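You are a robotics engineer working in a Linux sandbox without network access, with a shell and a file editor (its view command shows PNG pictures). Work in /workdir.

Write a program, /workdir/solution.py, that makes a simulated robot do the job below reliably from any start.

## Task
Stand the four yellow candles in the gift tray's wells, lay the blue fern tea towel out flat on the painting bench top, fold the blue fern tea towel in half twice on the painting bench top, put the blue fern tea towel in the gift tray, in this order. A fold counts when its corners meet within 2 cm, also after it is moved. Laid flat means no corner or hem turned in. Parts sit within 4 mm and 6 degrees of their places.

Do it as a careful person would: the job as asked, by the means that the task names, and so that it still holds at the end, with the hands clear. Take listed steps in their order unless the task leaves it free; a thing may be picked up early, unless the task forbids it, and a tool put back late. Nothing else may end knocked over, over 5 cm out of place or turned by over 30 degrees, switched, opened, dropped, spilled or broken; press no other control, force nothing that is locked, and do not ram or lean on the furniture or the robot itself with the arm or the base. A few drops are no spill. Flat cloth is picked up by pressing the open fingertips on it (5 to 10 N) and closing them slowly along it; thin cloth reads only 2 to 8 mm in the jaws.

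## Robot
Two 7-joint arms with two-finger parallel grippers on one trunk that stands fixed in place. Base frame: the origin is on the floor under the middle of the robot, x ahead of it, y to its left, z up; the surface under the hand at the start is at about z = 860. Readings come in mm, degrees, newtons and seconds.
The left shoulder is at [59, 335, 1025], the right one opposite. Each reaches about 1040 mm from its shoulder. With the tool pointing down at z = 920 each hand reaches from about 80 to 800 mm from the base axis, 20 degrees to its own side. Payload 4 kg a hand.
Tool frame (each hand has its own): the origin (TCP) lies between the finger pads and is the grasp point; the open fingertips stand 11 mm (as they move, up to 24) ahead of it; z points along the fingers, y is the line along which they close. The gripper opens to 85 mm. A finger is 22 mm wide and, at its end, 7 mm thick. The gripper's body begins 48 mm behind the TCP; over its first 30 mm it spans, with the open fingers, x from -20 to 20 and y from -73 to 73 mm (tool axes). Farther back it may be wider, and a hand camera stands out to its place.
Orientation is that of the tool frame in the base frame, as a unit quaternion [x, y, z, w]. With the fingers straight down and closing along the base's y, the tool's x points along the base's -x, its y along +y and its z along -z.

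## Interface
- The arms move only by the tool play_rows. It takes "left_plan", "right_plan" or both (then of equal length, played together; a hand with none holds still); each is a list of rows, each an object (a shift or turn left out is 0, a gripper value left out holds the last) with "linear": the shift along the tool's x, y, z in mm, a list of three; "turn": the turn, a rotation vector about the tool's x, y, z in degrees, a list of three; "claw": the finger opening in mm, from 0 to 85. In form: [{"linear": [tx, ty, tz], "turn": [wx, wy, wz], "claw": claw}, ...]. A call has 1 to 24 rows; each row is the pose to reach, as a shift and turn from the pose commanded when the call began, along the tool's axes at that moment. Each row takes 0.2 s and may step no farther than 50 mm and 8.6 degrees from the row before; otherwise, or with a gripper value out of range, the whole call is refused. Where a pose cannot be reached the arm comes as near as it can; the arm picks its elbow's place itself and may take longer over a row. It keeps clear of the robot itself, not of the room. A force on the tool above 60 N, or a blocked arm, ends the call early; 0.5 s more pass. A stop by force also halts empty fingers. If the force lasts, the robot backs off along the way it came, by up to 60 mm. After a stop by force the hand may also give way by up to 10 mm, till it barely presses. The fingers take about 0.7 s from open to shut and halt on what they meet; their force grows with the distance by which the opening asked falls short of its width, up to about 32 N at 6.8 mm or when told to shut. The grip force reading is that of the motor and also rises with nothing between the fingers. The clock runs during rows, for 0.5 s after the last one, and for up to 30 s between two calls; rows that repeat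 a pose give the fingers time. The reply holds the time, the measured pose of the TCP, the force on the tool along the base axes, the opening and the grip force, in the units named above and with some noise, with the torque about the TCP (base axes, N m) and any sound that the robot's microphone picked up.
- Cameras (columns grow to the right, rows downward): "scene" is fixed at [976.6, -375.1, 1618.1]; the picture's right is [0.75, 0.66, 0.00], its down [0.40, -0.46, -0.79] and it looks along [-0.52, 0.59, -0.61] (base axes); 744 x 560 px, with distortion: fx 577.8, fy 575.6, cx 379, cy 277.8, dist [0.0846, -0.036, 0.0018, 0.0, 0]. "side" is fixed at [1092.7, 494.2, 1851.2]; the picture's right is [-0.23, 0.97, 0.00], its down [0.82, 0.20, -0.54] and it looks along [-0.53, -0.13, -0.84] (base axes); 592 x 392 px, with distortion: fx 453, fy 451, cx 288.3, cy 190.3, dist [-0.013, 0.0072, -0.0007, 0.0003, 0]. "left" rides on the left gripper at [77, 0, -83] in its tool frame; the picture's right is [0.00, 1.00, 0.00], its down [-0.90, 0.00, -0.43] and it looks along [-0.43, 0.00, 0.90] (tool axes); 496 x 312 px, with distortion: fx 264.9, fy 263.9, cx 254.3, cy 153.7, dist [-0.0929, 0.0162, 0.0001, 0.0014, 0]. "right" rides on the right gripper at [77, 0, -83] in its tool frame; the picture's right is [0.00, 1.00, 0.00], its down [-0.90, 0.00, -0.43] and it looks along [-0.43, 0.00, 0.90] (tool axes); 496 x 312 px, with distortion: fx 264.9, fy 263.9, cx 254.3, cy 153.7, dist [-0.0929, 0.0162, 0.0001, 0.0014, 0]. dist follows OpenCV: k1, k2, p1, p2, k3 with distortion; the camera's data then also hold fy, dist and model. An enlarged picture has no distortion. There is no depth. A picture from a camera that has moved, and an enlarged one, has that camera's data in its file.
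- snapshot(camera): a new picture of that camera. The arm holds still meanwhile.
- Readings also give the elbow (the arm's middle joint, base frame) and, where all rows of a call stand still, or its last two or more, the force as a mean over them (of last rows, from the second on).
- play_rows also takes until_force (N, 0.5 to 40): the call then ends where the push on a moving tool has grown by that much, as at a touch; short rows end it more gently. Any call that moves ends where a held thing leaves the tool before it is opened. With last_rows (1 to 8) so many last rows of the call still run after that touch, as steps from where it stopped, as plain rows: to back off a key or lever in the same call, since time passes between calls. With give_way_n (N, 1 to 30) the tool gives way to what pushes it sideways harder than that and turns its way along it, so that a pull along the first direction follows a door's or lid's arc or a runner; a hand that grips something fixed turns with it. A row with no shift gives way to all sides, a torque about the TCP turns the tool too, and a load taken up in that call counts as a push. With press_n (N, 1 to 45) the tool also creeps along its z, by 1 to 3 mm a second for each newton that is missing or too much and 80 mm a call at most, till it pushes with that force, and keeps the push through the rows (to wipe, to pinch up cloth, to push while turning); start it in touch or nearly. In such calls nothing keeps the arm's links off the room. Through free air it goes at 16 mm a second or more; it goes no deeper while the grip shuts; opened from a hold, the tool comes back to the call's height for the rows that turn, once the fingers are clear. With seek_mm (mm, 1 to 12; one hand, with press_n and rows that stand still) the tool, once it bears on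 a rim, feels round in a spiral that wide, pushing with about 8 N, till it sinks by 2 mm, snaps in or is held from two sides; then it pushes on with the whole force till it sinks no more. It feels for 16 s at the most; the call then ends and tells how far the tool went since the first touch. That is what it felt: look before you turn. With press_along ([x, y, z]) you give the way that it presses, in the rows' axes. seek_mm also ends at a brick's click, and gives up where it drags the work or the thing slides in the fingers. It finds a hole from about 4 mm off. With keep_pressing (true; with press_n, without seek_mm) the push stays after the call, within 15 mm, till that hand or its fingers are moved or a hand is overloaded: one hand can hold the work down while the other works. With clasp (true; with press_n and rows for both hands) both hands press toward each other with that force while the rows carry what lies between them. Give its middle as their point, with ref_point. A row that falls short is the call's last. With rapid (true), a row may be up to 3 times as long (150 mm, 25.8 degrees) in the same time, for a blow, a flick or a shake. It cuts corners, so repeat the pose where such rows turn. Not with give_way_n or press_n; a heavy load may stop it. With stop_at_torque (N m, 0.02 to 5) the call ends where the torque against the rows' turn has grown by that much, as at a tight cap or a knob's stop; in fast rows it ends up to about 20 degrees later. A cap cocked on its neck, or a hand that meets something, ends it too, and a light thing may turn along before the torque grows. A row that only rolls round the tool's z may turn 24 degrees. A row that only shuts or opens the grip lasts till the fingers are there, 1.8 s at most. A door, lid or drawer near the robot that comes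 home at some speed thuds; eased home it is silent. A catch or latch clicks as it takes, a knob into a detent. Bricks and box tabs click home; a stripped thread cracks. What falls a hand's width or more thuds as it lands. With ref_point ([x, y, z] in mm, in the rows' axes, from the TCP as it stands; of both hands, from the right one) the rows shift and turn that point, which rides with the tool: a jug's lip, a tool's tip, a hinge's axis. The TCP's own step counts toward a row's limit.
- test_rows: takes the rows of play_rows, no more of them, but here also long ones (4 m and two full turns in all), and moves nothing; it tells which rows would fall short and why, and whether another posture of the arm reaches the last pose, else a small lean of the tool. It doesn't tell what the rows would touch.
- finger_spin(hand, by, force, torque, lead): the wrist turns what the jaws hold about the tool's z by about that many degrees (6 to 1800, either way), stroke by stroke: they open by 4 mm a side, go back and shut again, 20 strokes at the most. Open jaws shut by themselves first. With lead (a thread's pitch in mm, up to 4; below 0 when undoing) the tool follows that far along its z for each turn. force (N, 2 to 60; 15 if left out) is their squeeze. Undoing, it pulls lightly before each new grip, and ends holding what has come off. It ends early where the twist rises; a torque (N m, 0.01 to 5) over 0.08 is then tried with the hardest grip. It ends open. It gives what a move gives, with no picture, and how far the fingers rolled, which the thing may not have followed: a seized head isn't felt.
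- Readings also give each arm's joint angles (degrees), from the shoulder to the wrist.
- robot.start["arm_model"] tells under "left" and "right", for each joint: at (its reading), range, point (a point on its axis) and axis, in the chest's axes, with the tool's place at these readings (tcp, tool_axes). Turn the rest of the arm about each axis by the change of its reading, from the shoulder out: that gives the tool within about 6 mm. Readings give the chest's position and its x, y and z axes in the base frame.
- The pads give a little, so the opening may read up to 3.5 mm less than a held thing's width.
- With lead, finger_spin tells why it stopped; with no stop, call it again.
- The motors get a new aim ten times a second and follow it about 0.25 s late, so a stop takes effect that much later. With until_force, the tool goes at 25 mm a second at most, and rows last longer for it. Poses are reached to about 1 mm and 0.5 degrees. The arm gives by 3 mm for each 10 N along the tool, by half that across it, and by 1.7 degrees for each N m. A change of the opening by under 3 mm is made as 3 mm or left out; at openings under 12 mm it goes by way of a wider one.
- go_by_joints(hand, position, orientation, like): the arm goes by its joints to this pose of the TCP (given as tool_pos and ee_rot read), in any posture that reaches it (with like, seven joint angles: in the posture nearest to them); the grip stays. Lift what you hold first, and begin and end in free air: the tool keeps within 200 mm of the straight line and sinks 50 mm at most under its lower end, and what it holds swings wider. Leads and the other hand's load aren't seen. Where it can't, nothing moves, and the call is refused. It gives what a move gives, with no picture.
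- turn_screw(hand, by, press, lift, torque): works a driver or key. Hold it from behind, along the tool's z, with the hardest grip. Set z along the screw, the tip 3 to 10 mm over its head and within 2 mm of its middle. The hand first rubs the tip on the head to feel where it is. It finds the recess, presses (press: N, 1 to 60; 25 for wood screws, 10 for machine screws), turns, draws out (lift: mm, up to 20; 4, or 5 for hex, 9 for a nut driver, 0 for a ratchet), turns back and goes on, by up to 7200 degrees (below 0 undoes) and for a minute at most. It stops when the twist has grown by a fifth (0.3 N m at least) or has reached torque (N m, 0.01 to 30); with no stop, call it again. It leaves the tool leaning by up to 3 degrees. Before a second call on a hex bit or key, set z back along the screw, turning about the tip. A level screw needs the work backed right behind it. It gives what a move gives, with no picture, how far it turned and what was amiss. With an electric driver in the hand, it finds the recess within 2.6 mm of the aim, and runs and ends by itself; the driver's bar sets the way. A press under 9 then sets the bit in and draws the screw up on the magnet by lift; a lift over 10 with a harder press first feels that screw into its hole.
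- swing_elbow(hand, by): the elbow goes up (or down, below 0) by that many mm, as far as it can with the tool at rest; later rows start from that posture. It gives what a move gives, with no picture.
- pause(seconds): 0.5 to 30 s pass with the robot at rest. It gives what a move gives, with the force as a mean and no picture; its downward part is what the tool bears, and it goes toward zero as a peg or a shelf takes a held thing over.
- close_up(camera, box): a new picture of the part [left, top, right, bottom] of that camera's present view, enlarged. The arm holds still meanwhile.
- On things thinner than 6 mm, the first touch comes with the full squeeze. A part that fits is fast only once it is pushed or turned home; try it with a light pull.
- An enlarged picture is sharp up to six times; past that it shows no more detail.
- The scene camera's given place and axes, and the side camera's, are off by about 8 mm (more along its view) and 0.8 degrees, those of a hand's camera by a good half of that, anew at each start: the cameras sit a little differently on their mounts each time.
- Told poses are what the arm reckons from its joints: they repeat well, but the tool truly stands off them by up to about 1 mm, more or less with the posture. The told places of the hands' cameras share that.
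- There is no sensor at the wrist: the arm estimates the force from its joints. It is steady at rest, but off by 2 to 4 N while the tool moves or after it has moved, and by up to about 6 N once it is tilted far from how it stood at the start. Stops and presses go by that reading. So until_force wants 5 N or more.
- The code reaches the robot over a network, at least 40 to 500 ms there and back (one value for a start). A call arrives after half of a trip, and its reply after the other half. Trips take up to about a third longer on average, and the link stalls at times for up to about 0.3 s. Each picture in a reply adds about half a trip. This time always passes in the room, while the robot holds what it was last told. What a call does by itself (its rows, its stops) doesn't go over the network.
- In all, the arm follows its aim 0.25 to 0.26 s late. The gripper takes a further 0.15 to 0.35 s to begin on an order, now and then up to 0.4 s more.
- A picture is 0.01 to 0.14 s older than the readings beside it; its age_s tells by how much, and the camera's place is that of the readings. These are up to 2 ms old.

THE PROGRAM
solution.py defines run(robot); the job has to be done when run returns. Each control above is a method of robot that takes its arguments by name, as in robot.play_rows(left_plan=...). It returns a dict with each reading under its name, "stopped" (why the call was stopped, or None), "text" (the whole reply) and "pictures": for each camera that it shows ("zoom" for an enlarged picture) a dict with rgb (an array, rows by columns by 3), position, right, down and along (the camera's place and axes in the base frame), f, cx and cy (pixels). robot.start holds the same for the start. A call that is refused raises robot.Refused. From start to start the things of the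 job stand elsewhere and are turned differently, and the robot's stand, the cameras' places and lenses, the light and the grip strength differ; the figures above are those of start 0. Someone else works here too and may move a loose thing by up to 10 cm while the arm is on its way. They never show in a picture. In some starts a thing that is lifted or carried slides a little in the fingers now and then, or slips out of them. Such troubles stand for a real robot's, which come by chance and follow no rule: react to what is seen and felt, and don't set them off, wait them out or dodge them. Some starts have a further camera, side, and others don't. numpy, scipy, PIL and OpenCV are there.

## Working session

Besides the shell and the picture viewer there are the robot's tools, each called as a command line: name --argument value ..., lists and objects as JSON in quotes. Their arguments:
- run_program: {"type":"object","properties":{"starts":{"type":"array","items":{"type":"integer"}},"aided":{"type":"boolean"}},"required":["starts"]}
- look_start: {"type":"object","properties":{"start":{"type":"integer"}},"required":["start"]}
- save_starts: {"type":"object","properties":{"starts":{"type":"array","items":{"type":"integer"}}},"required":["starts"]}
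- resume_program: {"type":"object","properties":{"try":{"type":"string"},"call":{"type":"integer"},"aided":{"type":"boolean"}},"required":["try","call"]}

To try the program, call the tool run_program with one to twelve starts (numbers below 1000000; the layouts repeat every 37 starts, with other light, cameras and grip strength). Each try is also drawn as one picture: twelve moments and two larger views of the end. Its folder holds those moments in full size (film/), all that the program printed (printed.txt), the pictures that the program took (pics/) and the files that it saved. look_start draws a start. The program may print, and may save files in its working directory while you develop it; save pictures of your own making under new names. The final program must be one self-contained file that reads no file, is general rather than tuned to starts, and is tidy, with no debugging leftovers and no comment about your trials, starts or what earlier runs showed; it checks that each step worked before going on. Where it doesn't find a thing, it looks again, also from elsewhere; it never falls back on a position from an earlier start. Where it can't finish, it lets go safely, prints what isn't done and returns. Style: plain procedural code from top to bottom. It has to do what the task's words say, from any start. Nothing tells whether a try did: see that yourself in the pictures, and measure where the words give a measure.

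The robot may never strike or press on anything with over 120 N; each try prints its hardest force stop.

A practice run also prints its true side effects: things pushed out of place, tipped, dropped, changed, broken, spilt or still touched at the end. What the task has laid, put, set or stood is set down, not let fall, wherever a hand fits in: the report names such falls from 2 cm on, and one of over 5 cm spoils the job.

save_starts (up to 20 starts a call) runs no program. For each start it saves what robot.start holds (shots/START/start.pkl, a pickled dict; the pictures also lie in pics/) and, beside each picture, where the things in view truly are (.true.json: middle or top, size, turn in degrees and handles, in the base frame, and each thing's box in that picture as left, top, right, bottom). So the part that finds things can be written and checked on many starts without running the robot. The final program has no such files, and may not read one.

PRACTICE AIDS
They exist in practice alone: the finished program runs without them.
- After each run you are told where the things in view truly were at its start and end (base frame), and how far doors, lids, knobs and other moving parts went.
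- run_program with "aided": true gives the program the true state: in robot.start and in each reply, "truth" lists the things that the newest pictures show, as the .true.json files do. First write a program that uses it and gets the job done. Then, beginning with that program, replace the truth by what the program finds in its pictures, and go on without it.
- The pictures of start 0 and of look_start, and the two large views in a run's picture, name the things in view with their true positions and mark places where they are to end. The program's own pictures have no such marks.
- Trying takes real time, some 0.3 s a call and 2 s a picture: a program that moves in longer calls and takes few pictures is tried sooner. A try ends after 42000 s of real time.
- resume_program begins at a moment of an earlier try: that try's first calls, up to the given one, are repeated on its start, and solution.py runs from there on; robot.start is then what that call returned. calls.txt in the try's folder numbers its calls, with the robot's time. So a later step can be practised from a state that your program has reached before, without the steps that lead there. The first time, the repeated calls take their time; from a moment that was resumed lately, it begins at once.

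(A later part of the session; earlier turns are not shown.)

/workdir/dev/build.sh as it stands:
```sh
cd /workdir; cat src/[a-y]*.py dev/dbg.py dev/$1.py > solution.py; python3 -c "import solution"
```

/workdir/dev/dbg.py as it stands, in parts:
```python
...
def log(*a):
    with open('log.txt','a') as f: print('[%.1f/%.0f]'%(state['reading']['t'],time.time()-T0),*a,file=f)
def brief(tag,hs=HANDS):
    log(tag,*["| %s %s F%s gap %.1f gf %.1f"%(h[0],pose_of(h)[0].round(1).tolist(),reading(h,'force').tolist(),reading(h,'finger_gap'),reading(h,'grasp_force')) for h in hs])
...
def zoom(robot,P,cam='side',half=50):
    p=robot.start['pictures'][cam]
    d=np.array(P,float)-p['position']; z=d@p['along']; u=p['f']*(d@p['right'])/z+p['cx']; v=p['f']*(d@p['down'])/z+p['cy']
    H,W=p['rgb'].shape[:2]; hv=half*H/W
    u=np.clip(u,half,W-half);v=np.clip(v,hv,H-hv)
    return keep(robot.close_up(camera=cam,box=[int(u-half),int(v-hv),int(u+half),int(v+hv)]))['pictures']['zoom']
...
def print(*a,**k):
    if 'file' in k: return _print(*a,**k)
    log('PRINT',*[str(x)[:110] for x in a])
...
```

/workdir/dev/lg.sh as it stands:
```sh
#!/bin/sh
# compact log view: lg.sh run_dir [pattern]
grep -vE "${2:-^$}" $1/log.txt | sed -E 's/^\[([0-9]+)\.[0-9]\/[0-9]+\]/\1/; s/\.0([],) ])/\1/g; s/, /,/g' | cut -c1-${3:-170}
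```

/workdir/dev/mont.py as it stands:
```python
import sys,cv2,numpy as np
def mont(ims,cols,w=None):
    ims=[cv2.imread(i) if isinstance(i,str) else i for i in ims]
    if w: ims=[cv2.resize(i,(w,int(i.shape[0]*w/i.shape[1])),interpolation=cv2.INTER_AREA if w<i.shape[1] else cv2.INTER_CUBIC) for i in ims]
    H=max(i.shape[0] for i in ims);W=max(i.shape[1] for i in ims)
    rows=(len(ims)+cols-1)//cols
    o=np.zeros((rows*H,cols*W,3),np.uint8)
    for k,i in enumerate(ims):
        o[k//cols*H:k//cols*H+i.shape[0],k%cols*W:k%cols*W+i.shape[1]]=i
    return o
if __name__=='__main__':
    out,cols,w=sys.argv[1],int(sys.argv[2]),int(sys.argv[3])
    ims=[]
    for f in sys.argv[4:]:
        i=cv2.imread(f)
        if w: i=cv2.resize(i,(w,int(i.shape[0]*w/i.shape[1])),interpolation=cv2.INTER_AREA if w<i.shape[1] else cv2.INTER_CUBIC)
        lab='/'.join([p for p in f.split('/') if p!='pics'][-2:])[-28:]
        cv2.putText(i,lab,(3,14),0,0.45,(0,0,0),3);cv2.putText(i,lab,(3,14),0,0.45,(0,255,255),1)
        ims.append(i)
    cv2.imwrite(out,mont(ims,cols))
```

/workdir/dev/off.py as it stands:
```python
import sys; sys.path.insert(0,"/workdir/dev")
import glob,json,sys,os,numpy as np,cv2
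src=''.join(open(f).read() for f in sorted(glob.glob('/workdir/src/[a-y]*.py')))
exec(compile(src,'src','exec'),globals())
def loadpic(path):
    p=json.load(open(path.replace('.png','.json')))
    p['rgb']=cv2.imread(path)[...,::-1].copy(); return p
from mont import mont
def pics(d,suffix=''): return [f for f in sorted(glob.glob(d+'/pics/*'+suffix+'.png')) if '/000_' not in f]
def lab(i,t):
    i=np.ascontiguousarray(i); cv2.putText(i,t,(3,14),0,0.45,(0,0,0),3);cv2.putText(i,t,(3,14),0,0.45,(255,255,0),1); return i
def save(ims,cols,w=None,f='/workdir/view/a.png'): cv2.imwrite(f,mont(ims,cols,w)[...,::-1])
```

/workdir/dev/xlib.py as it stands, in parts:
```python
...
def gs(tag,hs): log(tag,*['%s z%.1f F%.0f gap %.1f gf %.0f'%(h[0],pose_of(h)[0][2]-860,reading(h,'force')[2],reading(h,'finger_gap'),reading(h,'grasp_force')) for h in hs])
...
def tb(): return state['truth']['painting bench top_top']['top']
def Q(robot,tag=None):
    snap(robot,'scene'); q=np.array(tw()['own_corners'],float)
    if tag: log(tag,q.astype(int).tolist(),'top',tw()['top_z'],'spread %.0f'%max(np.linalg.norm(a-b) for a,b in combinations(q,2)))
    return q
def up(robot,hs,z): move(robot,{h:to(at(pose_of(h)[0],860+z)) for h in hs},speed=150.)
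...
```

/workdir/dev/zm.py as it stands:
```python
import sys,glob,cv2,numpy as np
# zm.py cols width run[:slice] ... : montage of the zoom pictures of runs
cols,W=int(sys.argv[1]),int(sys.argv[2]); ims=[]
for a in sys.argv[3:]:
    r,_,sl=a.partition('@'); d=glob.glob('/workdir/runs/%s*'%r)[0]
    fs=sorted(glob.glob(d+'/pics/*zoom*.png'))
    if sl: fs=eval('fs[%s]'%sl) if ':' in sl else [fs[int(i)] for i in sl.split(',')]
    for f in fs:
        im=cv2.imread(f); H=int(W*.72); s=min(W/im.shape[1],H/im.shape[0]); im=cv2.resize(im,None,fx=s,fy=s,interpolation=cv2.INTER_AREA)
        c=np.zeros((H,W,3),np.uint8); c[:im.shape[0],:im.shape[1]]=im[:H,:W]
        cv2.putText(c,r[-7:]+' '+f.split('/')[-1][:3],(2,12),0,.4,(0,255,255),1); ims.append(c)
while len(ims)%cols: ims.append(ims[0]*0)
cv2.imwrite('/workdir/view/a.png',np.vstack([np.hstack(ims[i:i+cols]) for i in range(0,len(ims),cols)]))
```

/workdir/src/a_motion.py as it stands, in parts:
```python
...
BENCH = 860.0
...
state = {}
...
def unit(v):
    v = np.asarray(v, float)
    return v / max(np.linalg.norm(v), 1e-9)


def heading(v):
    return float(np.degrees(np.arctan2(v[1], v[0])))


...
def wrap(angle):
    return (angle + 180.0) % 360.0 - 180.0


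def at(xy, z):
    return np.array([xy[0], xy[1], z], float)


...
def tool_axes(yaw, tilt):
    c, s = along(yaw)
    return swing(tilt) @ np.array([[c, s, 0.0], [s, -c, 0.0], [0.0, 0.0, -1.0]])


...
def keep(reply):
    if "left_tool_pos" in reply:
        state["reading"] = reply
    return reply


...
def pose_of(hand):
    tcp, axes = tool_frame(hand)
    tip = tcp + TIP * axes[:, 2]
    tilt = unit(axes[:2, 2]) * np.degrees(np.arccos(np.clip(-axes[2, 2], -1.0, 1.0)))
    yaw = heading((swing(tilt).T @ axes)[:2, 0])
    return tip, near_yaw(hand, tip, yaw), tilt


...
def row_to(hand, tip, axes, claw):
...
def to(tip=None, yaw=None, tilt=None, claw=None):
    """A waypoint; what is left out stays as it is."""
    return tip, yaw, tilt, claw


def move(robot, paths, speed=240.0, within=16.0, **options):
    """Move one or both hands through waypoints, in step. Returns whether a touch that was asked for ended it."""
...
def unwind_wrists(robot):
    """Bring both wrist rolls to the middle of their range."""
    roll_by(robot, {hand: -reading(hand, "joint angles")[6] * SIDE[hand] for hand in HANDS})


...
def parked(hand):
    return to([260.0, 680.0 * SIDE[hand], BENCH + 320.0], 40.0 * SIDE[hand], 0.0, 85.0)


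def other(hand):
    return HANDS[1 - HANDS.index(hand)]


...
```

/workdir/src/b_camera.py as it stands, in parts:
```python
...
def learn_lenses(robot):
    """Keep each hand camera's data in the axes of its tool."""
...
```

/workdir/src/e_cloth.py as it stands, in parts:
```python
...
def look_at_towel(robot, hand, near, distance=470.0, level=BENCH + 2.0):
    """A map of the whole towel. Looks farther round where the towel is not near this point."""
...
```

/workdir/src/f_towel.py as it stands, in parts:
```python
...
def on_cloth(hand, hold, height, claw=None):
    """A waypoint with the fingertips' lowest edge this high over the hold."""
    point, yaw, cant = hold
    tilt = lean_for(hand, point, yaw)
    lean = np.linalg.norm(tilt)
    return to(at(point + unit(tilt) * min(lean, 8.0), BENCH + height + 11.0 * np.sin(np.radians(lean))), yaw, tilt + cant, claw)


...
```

resume_program --try "024_start25" --call 93 --aided true

```text
start 25: the program ran to its end; ended at 181 s after 12 calls; force stops 0; side effects: fern towel is still touched; picture: runs/027_start25/film.png
truly, at the start (base frame, mm): beeswax votive middle [450.0, 81.0, 898.0], turned -102.0 degrees; beeswax votive middle [512.0, 95.0, 898.0], turned -90.0 degrees; beeswax votive middle [577.0, 95.0, 898.0], turned -90.0 degrees; beeswax votive middle [631.0, 66.0, 898.0], turned 94.0 degrees; blue fern tea towel middle [535.0, -472.0, 878.0], its own corners [[451.0, -566.0, 861.0], [570.0, -540.0, 861.0], [621.0, -490.0, 896.0], [523.0, -390.0, 861.0]], 28% lying open; painting bench top top [840.0, 150.0, 860.0], turned -90.0 degrees; gift tray top [545.0, 297.0, 872.0], turned -90.0 degrees; gift parts board middle [545.0, 230.0, 864.0], turned -90.0 degrees;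 gift tray middle [545.0, 270.0, 881.0], turned -90.0 degrees
truly, at the end (base frame, mm): beeswax votive middle [450.0, 81.0, 898.0], turned -102.0 degrees; beeswax votive middle [512.0, 95.0, 898.0], turned -90.0 degrees; beeswax votive middle [577.0, 95.0, 898.0], turned -90.0 degrees; beeswax votive middle [631.0, 66.0, 898.0], turned 94.0 degrees; blue fern tea towel middle [607.0, -66.0, 887.0], its own corners [[658.0, 7.0, 937.0], [659.0, -35.0, 956.0], [656.0, 9.0, 914.0], [650.0, 1.0, 915.0]], 20% lying open; painting bench top top [840.0, 150.0, 860.0], turned -90.0 degrees; gift tray top [545.0, 297.0, 872.0], turned -90.0 degrees; gift parts board middle [545.0, 230.0, 864.0], turned -90.0 degrees; painting bench top right drawer middle [777.0, -80.0, 730.0], slid to 0.0 (shut 0.0, open 601.0); gift tray middle [545.0, 270.0, 881.0], turned -90.0 degrees; painting bench bottom right drawer middle [777.0, -80.0, 612.0], slid to 0.0 (shut 0.0, open 601.0); rinsing jar middle [990.0, -70.0, 910.0], turned 90.0 degrees; glass muller middle [830.0, -350.0, 910.0], turned 90.0 degrees; wide priming brush middle [811.0, 350.0, 866.0], turned -92.0 degrees; open wax polish tin middle [1040.0, 60.0, 871.0], turned 90.0 degrees
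truly, parts that move: painting bench top right drawer slides from 0 (shut) to 601 (open) mm: 0 at the start, 0 to 0 on the way, 0 at the end; painting bench bottom right drawer slides from 0 (shut) to 601 (open) mm: 0 at the start, 0 to 0 on the way, 0 at the end
```

resume_program --try "024_start25" --call 93 --aided true

```text
start 25: the program ran to its end; ended at 178 s after 12 calls; force stops 0; side effects: fern towel is still touched; picture: runs/028_start25/film.png
truly, at the start (base frame, mm): beeswax votive middle [450.0, 81.0, 898.0], turned -102.0 degrees; beeswax votive middle [512.0, 95.0, 898.0], turned -90.0 degrees; beeswax votive middle [577.0, 95.0, 898.0], turned -90.0 degrees; beeswax votive middle [631.0, 66.0, 898.0], turned 94.0 degrees; blue fern tea towel middle [535.0, -472.0, 878.0], its own corners [[451.0, -566.0, 861.0], [570.0, -540.0, 861.0], [621.0, -490.0, 896.0], [523.0, -390.0, 861.0]], 28% lying open; painting bench top top [840.0, 150.0, 860.0], turned -90.0 degrees; gift tray top [545.0, 297.0, 872.0], turned -90.0 degrees; gift parts board middle [545.0, 230.0, 864.0], turned -90.0 degrees; gift tray middle [545.0, 270.0, 881.0], turned -90.0 degrees
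truly, at the end (base frame, mm): beeswax votive middle [450.0, 81.0, 898.0], turned -102.0 degrees; beeswax votive middle [512.0, 95.0, 898.0], turned -90.0 degrees; beeswax votive middle [577.0, 95.0, 898.0], turned -90.0 degrees; beeswax votive middle [631.0, 66.0, 898.0], turned 94.0 degrees; blue fern tea towel middle [610.0, -63.0, 893.0], its own corners [[641.0, 8.0, 932.0], [647.0, 6.0, 942.0], [655.0, 0.0, 906.0], [648.0, -4.0, 921.0]], 18% lying open; painting bench top top [840.0, 150.0, 860.0], turned -90.0 degrees; gift tray top [545.0, 297.0, 872.0], turned -90.0 degrees; gift parts board middle [545.0, 230.0, 864.0], turned -90.0 degrees; painting bench top right drawer middle [777.0, -80.0, 730.0], slid to 0.0 (shut 0.0, open 601.0); gift tray middle [545.0, 270.0, 881.0], turned -90.0 degrees; painting bench bottom right drawer middle [777.0, -80.0, 612.0], slid to 0.0 (shut 0.0, open 601.0); rinsing jar middle [990.0, -70.0, 910.0], turned 90.0 degrees; glass muller middle [830.0, -350.0, 910.0], turned 90.0 degrees; wide priming brush middle [811.0, 350.0, 866.0], turned -92.0 degrees
truly, parts that move: painting bench top right drawer slides from 0 (shut) to 601 (open) mm: 0 at the start, 0 to 0 on the way, 0 at the end; painting bench bottom right drawer slides from 0 (shut) to 601 (open) mm: 0 at the start, 0 to 0 on the way, 0 at the end
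```

resume_program --try "024_start25" --call 93 --aided true

```text
start 25: the program ran to its end; ended at 181 s after 12 calls; force stops 0; side effects: fern towel is still touched; picture: runs/029_start25/film.png
truly, at the start (base frame, mm): beeswax votive middle [450.0, 81.0, 898.0], turned -102.0 degrees; beeswax votive middle [512.0, 95.0, 898.0], turned -90.0 degrees; beeswax votive middle [577.0, 95.0, 898.0], turned -90.0 degrees; beeswax votive middle [631.0, 66.0, 898.0], turned 94.0 degrees; blue fern tea towel middle [535.0, -472.0, 878.0], its own corners [[451.0, -566.0, 861.0], [570.0, -540.0, 861.0], [621.0, -490.0, 896.0], [523.0, -390.0, 861.0]], 28% lying open; painting bench top top [840.0, 150.0, 860.0], turned -90.0 degrees; gift tray top [545.0, 297.0, 872.0], turned -90.0 degrees; gift parts board middle [545.0, 230.0, 864.0], turned -90.0 degrees; gift tray middle [545.0, 270.0, 881.0], turned -90.0 degrees
truly, at the end (base frame, mm): beeswax votive middle [450.0, 81.0, 898.0], turned -102.0 degrees; beeswax votive middle [512.0, 95.0, 898.0], turned -90.0 degrees; beeswax votive middle [577.0, 95.0, 898.0], turned -90.0 degrees; beeswax votive middle [631.0, 66.0, 898.0], turned 94.0 degrees; blue fern tea towel middle [609.0, -60.0, 895.0], its own corners [[659.0, -11.0, 932.0], [656.0, -47.0, 960.0], [656.0, -8.0, 920.0], [656.0, -15.0, 927.0]], 18% lying open; painting bench top top [840.0, 150.0, 860.0], turned -90.0 degrees; gift tray top [545.0, 297.0, 872.0], turned -90.0 degrees; gift parts board middle [545.0, 230.0, 864.0], turned -90.0 degrees; painting bench top right drawer middle [777.0, -80.0, 730.0], slid to 0.0 (shut 0.0, open 601.0); gift tray middle [545.0, 270.0, 881.0], turned -90.0 degrees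; painting bench bottom right drawer middle [777.0, -80.0, 612.0], slid to 0.0 (shut 0.0, open 601.0); rinsing jar middle [990.0, -70.0, 910.0], turned 90.0 degrees; glass muller middle [830.0, -350.0, 910.0], turned 90.0 degrees; wide priming brush middle [811.0, 350.0, 866.0], turned -92.0 degrees
truly, parts that move: painting bench top right drawer slides from 0 (shut) to 601 (open) mm: 0 at the start, 0 to 0 on the way, 0 at the end; painting bench bottom right drawer slides from 0 (shut) to 601 (open) mm: 0 at the start, 0 to 0 on the way, 0 at the end
```

resume_program --try "024_start25" --call 93 --aided true

```text
start 25: the program ran to its end; ended at 176 s after 12 calls; force stops 0; side effects: fern towel is still touched; picture: runs/030_start25/film.png
truly, at the start (base frame, mm): beeswax votive middle [450.0, 81.0, 898.0], turned -102.0 degrees; beeswax votive middle [512.0, 95.0, 898.0], turned -90.0 degrees; beeswax votive middle [577.0, 95.0, 898.0], turned -90.0 degrees; beeswax votive middle [631.0, 66.0, 898.0], turned 94.0 degrees; blue fern tea towel middle [535.0, -472.0, 878.0], its own corners [[451.0, -566.0, 861.0], [570.0, -540.0, 861.0], [621.0, -490.0, 896.0], [523.0, -390.0, 861.0]], 28% lying open; painting bench top top [840.0, 150.0, 860.0], turned -90.0 degrees; gift tray top [545.0, 297.0, 872.0], turned -90.0 degrees; gift parts board middle [545.0, 230.0, 864.0], turned -90.0 degrees; gift tray middle [545.0, 270.0, 881.0], turned -90.0 degrees
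truly, at the end (base frame, mm): beeswax votive middle [450.0, 81.0, 898.0], turned -102.0 degrees; beeswax votive middle [512.0, 95.0, 898.0], turned -90.0 degrees; beeswax votive middle [577.0, 95.0, 898.0], turned -90.0 degrees; beeswax votive middle [631.0, 66.0, 898.0], turned 94.0 degrees; blue fern tea towel middle [608.0, -74.0, 881.0], its own corners [[663.0, -11.0, 940.0], [662.0, -22.0, 940.0], [658.0, 2.0, 917.0], [656.0, -2.0, 916.0]], 22% lying open; painting bench top top [840.0, 150.0, 860.0], turned -90.0 degrees; gift tray top [545.0, 297.0, 872.0], turned -90.0 degrees; gift parts board middle [545.0, 230.0, 864.0], turned -90.0 degrees; gift tray middle [545.0, 270.0, 881.0], turned -90.0 degrees; painting bench top right drawer middle [777.0, -80.0, 730.0], slid to 0.0 (shut 0.0, open 601.0); painting bench bottom right drawer middle [777.0, -80.0, 612.0], slid to 0.0 (shut 0.0, open 601.0); rinsing jar middle [990.0, -70.0, 910.0], turned 90.0 degrees; glass muller middle [830.0, -350.0, 910.0], turned 90.0 degrees; wide priming brush middle [811.0, 350.0, 866.0], turned -92.0 degrees; open wax polish tin middle [1040.0, 60.0, 871.0], turned 90.0 degrees
truly, parts that move: painting bench top right drawer slides from 0 (shut) to 601 (open) mm: 0 at the start, 0 to 0 on the way, 0 at the end; painting bench bottom right drawer slides from 0 (shut) to 601 (open) mm: 0 at the start, 0 to 0 on the way, 0 at the end
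```

```bash
cd /workdir; for r in 027 028 029 030; do sh dev/lg.sh runs/${r}_start25 before; done; python3 dev/zm.py 4 400 027@-2: 028@-2: 029@-2: 030@-2:
```

```text
166 EXP op(robot,step=3.5)
178 shut l z2.4 F11 gap 5.7 gf 16
178   moved [[-4,1,18],[-4,-25,20],[-15,10,0],[-11,6,3]]
180 up l z62.1 F-0 gap 5.2 gf 16
180   moved [[-5,-8,72],[-3,-39,78],[-7,-7,53],[-11,-11,52]]
166 EXP op(robot,76.,26.,3.)
176 shut l z2.4 F10 gap 6.8 gf 20
176   moved [[-13,4,8],[-13,14,3],[-16,4,0],[-14,2,3]]
177 up l z61.7 F0 gap 6.5 gf 19
177   moved [[-22,-7,67],[-15,2,64],[-7,-16,45],[-13,-16,58]]
166 EXP op(robot,76.,26.,3.,step=3.5)
179 shut l z3 F12 gap 10.4 gf 20
179   moved [[-8,-8,8],[-8,-24,36],[-13,-3,6],[-9,-8,11]]
181 up l z61.2 F0 gap 6 gf 18
181   moved [[-4,-26,67],[-6,-51,82],[-7,-24,59],[-5,-27,64]]
166 EXP op(robot,cant=9.)
174 shut l z5.7 F12 gap 5.2 gf 24
174   moved [[-2,3,11],[-2,3,8],[-4,1,0],[-5,0,1]]
176 up l z61.6 F-1 gap 3.1 gf 24
176   moved [[0,-26,75],[1,-26,62],[-5,-14,56],[-5,-14,54]]
```

View /workdir/view/a.png

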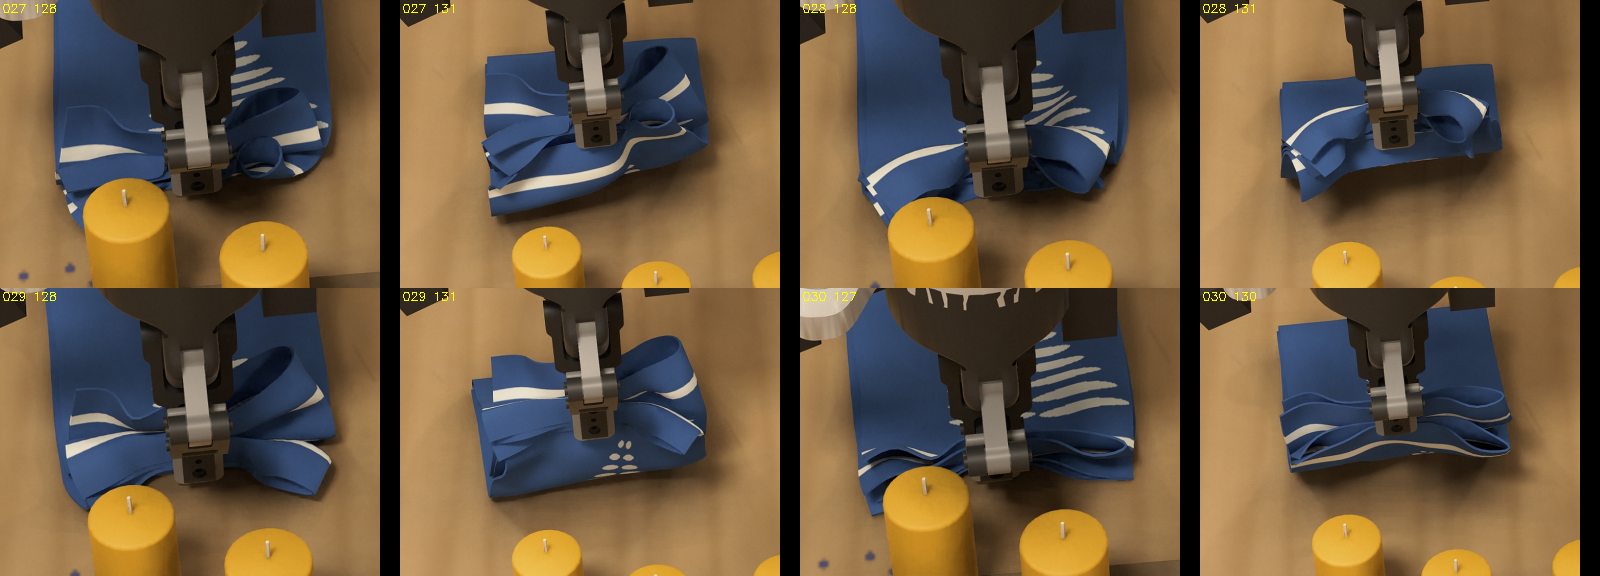

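```bash
cd /workdir && cat >> dev/x2.py <<'E'
def slide(robot,press=5.,inset=52.,over=40.,yend=None,middle=(606.9,-80.7),way=(-.05,1),L=184.7,hand='right',speed=60.,claw=85.):
    q=Q(robot,'before'); way=unit(way)
    point=np.array(middle)+(L/2-inset)*way; yaw=heading(way)
    if hand=='right': yaw-=180
    hold=(point,yaw,0.)
    move(robot,{other(hand):parked(other(hand)),hand:on_cloth(hand,hold,110.,claw)},speed=400.,within=200.)
    move(robot,{hand:[on_cloth(hand,hold,h) for h in (20.,-5.)]})
    keep(robot.play_rows(**{hand+'_plan':[{}]*4},press_n=press)); gs('pressed',[hand]); Q(robot,'pressed')
    edge=tb()[0]-430; end=np.array([edge-over+inset,point[1]+30 if yend is None else yend]); z=pose_of(hand)[0][2]
    turn=wrap(180-heading(way))
    move(robot,{hand:[to(at(point+.6*(end-point),z),yaw+turn,0.),to(at(end,z),yaw+turn,0.)]},speed=speed,press_n=press,within=30.)
    gs('slid',[hand]); brief('  ',[hand]); Q(robot,'slid'); zoom(robot,at(end,865),'scene',70)
    up(robot,[hand],100); Q(robot,'left'); zoom(robot,at(end,865),'scene',70)
    look_at_towel(robot,hand,end+[40,0],300.,BENCH+5)
E
sh dev/build.sh x2; cat > dev/queue.txt <<'E'
slide(robot)
E
```

```text
(no output)
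```

resume_program --try "024_start25" --call 93 --aided true

```text
start 25: the program ran to its end; ended at 184 s after 19 calls; force stops 0; side effects: none; picture: runs/031_start25/film.png
truly, at the start (base frame, mm): beeswax votive middle [450.0, 81.0, 898.0], turned -102.0 degrees; beeswax votive middle [512.0, 95.0, 898.0], turned -90.0 degrees; beeswax votive middle [577.0, 95.0, 898.0], turned -90.0 degrees; beeswax votive middle [631.0, 66.0, 898.0], turned 94.0 degrees; blue fern tea towel middle [535.0, -472.0, 878.0], its own corners [[451.0, -566.0, 861.0], [570.0, -540.0, 861.0], [621.0, -490.0, 896.0], [523.0, -390.0, 861.0]], 28% lying open; painting bench top top [840.0, 150.0, 860.0], turned -90.0 degrees; gift tray top [545.0, 297.0, 872.0], turned -90.0 degrees; gift parts board middle [545.0, 230.0, 864.0], turned -90.0 degrees; gift tray middle [545.0, 270.0, 881.0], turned -90.0 degrees
truly, at the end (base frame, mm): beeswax votive middle [450.0, 81.0, 898.0], turned -102.0 degrees; beeswax votive middle [512.0, 95.0, 898.0], turned -90.0 degrees; beeswax votive middle [577.0, 95.0, 898.0], turned -90.0 degrees; beeswax votive middle [631.0, 66.0, 898.0], turned 94.0 degrees; blue fern tea towel middle [462.0, -9.0, 862.0], its own corners [[373.0, 49.0, 850.0], [377.0, 48.0, 867.0], [388.0, 49.0, 835.0], [386.0, 45.0, 843.0]], 26% lying open; painting bench top top [840.0, 150.0, 860.0], turned -90.0 degrees; gift tray top [545.0, 297.0, 872.0], turned -90.0 degrees; gift parts board middle [545.0, 230.0, 864.0], turned -90.0 degrees; gift tray middle [545.0, 270.0, 881.0], turned -90.0 degrees; yellow t-shirt middle [741.0, 670.0, 892.0], its own corners (two of the hem, then the upper outer ends) [[685.0, 632.0,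 861.0], [725.0, 654.0, 861.0], [822.0, 622.0, 865.0], [703.0, 761.0, 861.0]], the middle of its top edge [818.0, 717.0, 869.0], 23% lying open
```

```bash
cd /workdir; for r in 031; do sh dev/lg.sh runs/${r}_start25; done; python3 dev/zm.py 3 450 031@-3:
```

```text
166 EXP slide(robot)
166 before [[663,15,865],[662,4,878],[663,16,861],[661,12,863]] top 881 spread 21
173 pressed r z-9.2 F4 gap 85.5 gf 0
173 pressed [[663,15,866],[661,0,884],[663,16,861],[662,12,863]] top 884 spread 28
177 slid r z-9.8 F5 gap 86.3 gf 1
177    | r [423.7,-9.5,850.2] F[2.3,-0.9,5.1] gap 86.3 gf 1.3
177 slid [[372,49,867],[388,46,885],[377,50,849],[376,47,858]] top 885 spread 38
179 left [[373,49,850],[377,48,867],[388,49,835],[386,45,843]] top 875 spread 34
```

View /workdir/view/a.png

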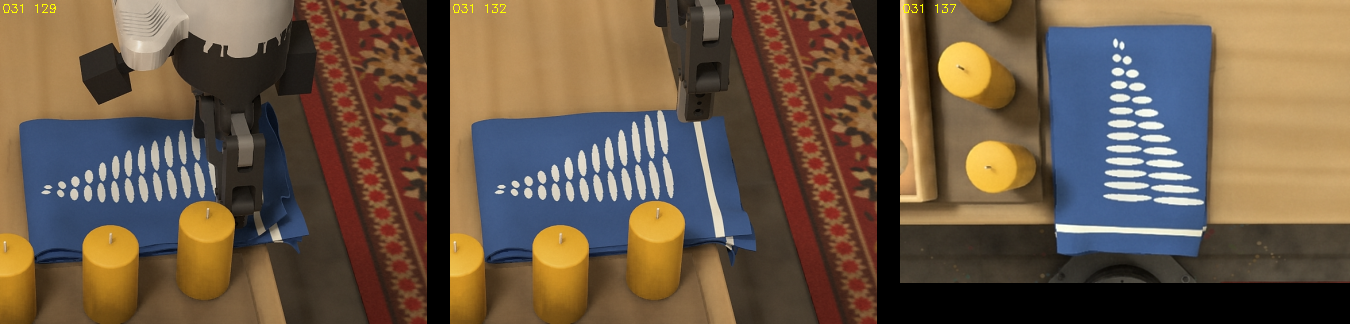

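```bash
cd /workdir
python3 - <<'E'
import json,glob
L=[]
for s in range(37):
    f=sorted(glob.glob('/workdir/shots/%d/**/*scene*.true.json'%s,recursive=True))[0]
    d=json.load(open(f)); d=d if isinstance(d,list) else d['things']
    t=[x for x in d if x['name']=='painting bench top'][0]['top']; L.append((int(t[0]),int(t[1]),s))
print(sorted(L))
E
cat > dev/x3.py <<'E'
def run(robot):
    keep(robot.start); learn_lenses(robot); unwind_wrists(robot)
    first=0
    for hand in ('left',):
        move(robot,{hand:to([450,100,1000],-90.,0.,85.),other(hand):parked(other(hand))})
        for x in (302,352,402,452):
          for lean in (40,50,60):
            out=[]
            for y in (-250,-200,-150,-100,-50,0,50,100,150,200,250):
                r=robot.test_rows(**{hand+'_plan':[row_to(hand,np.array([x,y,860.]),tool_axes(-90.,np.array([lean,0.])),None)]})
                t=r['text']; 
                if t[:60] not in state.setdefault('seen',set()) and len(state['seen'])<7: state['seen'].add(t[:60]); log(x,lean,y,t[:400].replace('\n',' '))
                state.setdefault('all',[]).append((x,lean,y,t))
    import pickle; pickle.dump(state['all'],open('all.pkl','wb'))
E
sh dev/build.sh x3
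```

```text
[(740, 200, 28), (740, 250, 12), (740, 250, 18), (740, 650, 0), (740, 650, 26), (740, 650, 31), (790, -100, 1), (790, 100, 16), (790, 150, 10), (790, 200, 2), (790, 250, 6), (790, 300, 11), (790, 300, 17), (790, 300, 29), (790, 300, 35), (790, 300, 36), (790, 400, 21), (790, 400, 30), (790, 500, 15), (790, 700, 4), (840, -50, 3), (840, 150, 25), (840, 200, 13), (840, 250, 23), (840, 250, 24), (840, 250, 34), (840, 300, 9), (840, 350, 14), (840, 350, 20), (840, 350, 32), (840, 350, 33), (890, 150, 22), (890, 150, 27), (890, 200, 7), (890, 200, 8), (890, 200, 19), (890, 250, 5)]
```

run_program --starts '[0]' --aided true

```text
start 0: the program ran to its end; ended at 24 s after 134 calls; force stops 0; side effects: none; picture: runs/032_start0/film.png
truly, at the start (base frame, mm): beeswax votive middle [327.0, 510.0, 878.0], turned 180.0 degrees; beeswax votive middle [416.0, 607.0, 898.0], turned -109.0 degrees; beeswax votive middle [465.0, 499.0, 877.0], turned -6.0 degrees; beeswax votive middle [542.0, 595.0, 898.0], turned -90.0 degrees; blue fern tea towel middle [425.0, 0.0, 880.0], its own corners [[314.0, -100.0, 863.0], [456.0, -58.0, 861.0], [541.0, 36.0, 868.0], [397.0, 70.0, 861.0]], 30% lying open; painting bench top top [740.0, 650.0, 860.0], turned -90.0 degrees; gift tray top [445.0, 797.0, 872.0], turned -90.0 degrees; wooden palette middle [680.0, -30.0, 862.0], turned -86.0 degrees; glass muller middle [730.0, 150.0, 910.0], turned 90.0 degrees; wet green brush middle [730.0, -221.0, 865.0], turned -89.0 degrees
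truly, at the end (base frame, mm): beeswax votive middle [327.0, 510.0, 878.0], turned 180.0 degrees; beeswax votive middle [416.0, 607.0, 898.0], turned -109.0 degrees; beeswax votive middle [465.0, 499.0, 877.0], turned -6.0 degrees; beeswax votive middle [542.0, 595.0, 898.0], turned -90.0 degrees; blue fern tea towel middle [425.0, 0.0, 880.0], its own corners [[314.0, -100.0, 863.0], [456.0, -58.0, 861.0], [541.0, 36.0, 868.0], [397.0, 70.0, 861.0]], 30% lying open; painting bench top top [740.0, 650.0, 860.0], turned -90.0 degrees; gift tray top [445.0, 797.0, 872.0], turned -90.0 degrees; wooden palette middle [680.0, -30.0, 862.0], turned -86.0 degrees; glass muller middle [730.0, 150.0, 910.0], turned 90.0 degrees; painting bench top far right drawer middle [677.0, -41.0, 730.0], slid to 0.0 (shut 0.0, open 601.0)
truly, parts that move: painting bench top far right drawer slides from 0 (shut) to 601 (open) mm: 0 at the start, 0 to 0 on the way, 0 at the end
```

```bash
cd /workdir && cut -c1-420 runs/032_start0/log.txt
```

```text
[8.4/13] 302 40 -250 every row is in reach
[8.4/16] 302 40 150 left hand would fall short: row 1 (row 1: joint 4 at its end (1 is at the shoulder); short by 31.0 mm and 6.0 degrees; no clear posture reaches the last pose from here; it does with the tool turned by [0.0, 15.0, 0.0] degrees about the base axes)
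[8.4/17] 302 50 -250 left hand would fall short: row 1 (row 1: the arm would meet the other arm; short by 13.0 mm and 2.0 degrees; no clear posture reaches the last pose from here; it does with the tool turned by [-7.0, -11.0, -8.0] degrees about the base axes)
[8.4/36] 352 60 100 left hand would fall short: row 1 (row 1: joint 4, 6 at its end (1 is at the shoulder); short by 10.0 mm and 3.0 degrees; no clear posture reaches the last pose from here; it does with the tool turned by [0.0, -15.0, 0.0] degrees about the base axes)
```

```bash
cd /workdir && python3 - <<'E'
import pickle,re
A=pickle.load(open('runs/032_start0/all.pkl','rb'))
last=None
for x,l,y,t in A:
    if (x,l)!=last: print('\n',x,l,end=': '); last=(x,l)
    m=re.search(r'row 1: (.*?)( \(1 is|;).*short by ([\d.]+)',t)
    print(y,'ok' if m is None else m.group(1).replace('the arm would meet','').replace('at its end','').replace('joint ','j').strip()+':'+m.group(3)[:-2],end=' | ')
E
```

```text
 302 40: -250 ok | -200 ok | -150 ok | -100 ok | -50 ok | 0 ok | 50 ok | 100 ok | 150 j4:31 | 200 j4:55 | 250 j4:75 | 
 302 50: -250 the other arm:13 | -200 ok | -150 ok | -100 ok | -50 ok | 0 ok | 50 ok | 100 ok | 150 j4:52 | 200 j4:75 | 250 j4:94 | 
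 302 60: -250 the other arm:35 | -200 ok | -150 ok | -100 ok | -50 ok | 0 ok | 50 ok | 100 ok | 150 j4:70 | 200 j4:91 | 250 j4:111 | 
 352 40: -250 ok | -200 ok | -150 ok | -100 ok | -50 ok | 0 ok | 50 ok | 100 ok | 150 j4:17 | 200 j4:37 | 250 j4:56 | 
 352 50: -250 the other arm:6 | -200 ok | -150 ok | -100 ok | -50 ok | 0 ok | 50 ok | 100 ok | 150 j4:37 | 200 j4:57 | 250 j4:76 | 
 352 60: -250 the other arm:29 | -200 ok | -150 ok | -100 ok | -50 ok | 0 ok | 50 ok | 100 j4, 6:10 | 150 j4:54 | 200 j4:73 | 250 j4:93 | 
 402 40: -250 ok | -200 ok | -150 ok | -100 ok | -50 ok | 0 ok | 50 ok | 100 ok | 150 ok | 200 j4:20 | 250 j4:37 | 
 402 50: -250 ok | -200 ok | -150 ok | -100 ok | -50 ok | 0 ok | 50 ok | 100 ok | 150 j4:22 | 200 j4:42 | 250 j4:59 | 
 402 60: -250 the other arm:8 | -200 ok | -150 ok | -100 ok | -50 ok | 0 ok | 50 ok | 100 ok | 150 j4:39 | 200 j4:57 | 250 j4:76 | 
 452 40: -250 ok | -200 ok | -150 ok | -100 ok | -50 ok | 0 ok | 50 ok | 100 ok | 150 ok | 200 ok | 250 j4:17 | 
 452 50: -250 ok | -200 ok | -150 ok | -100 ok | -50 ok | 0 ok | 50 ok | 100 ok | 150 ok | 200 j4:25 | 250 j4:43 | 
 452 60: -250 ok | -200 ok | -150 ok | -100 ok | -50 ok | 0 ok | 50 ok | 100 ok | 150 j4:23 | 200 j4:44 | 250 j4:62 | 
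```

```bash
cd /workdir && python3 - <<'E'
import json,numpy as np,cv2
exec(open('dev/off.py').read().split('if __name__')[0]) if False else None
c=json.load(open('start0/pics/000_scene.json')); print({k:c[k] for k in c if k in('position','f','cx','cy')})
R=np.array([c['right'],c['down'],c['along']]).T; o=np.array(c['position']); K=np.array([[c['f'],0,c['cx']],[0,c['fy'],c['cy']],[0,0,1]])
def ray(p):
    q=cv2.undistortPoints(np.array([[p]],float),K,np.array(c['dist']))[0,0]; return R@np.append(q,1)
for p in [(287,278),(137,325),(30,0)]:
    d=ray(p); print(p,[(o+d*(z-o[2])/d[2]).round().tolist() for z in (100,200,300,400,500,600,700,1000,1200,1300,1400,1500)])
E
python3 - <<'E'
import cv2,numpy as np
a=cv2.imread('/workdir/start0/pics/000_side.png'); b=cv2.imread('/workdir/runs/031_start25/film.png'); print(a.shape,b.shape)
import glob
fs=sorted(glob.glob('/workdir/shots/*/**/*scene.png',recursive=True))[:40:7]
ims=[cv2.resize(cv2.imread(f),(496,373)) for f in fs[:5]]+[cv2.resize(a,(496,373))]
cv2.imwrite('/workdir/view/a.png',np.vstack([np.hstack(ims[:3]),np.hstack(ims[3:])]))
E
```

```text
{'position': [976.6, -375.1, 1618.1], 'f': 577.8, 'cx': 379.0, 'cy': 277.8}
(287, 278) [[-619.0, 838.0, 100.0], [-514.0, 759.0, 200.0], [-409.0, 679.0, 300.0], [-304.0, 599.0, 400.0], [-198.0, 519.0, 500.0], [-93.0, 439.0, 600.0], [12.0, 359.0, 700.0], [327.0, 119.0, 1000.0], [537.0, -41.0, 1200.0], [642.0, -121.0, 1300.0], [747.0, -201.0, 1400.0], [852.0, -281.0, 1500.0]]
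(137, 325) [[-825.0, 264.0, 100.0], [-706.0, 221.0, 200.0], [-587.0, 179.0, 300.0], [-469.0, 137.0, 400.0], [-350.0, 95.0, 500.0], [-231.0, 53.0, 600.0], [-113.0, 11.0, 700.0], [243.0, -115.0, 1000.0], [481.0, -199.0, 1200.0], [599.0, -241.0, 1300.0], [718.0, -283.0, 1400.0], [836.0, -325.0, 1500.0]]
(30, 0) [[-6270.0, 2284.0, 100.0], [-5793.0, 2109.0, 200.0], [-5316.0, 1934.0, 300.0], [-4838.0, 1759.0, 400.0], [-4361.0, 1584.0, 500.0], [-3883.0, 1409.0, 600.0], [-3406.0, 1233.0, 700.0], [-1974.0, 708.0, 1000.0], [-1019.0, 357.0, 1200.0], [-542.0, 182.0, 1300.0], [-65.0, 7.0, 1400.0], [413.0, -168.0, 1500.0]]
(392, 592, 3) (1000, 1280, 3)
```

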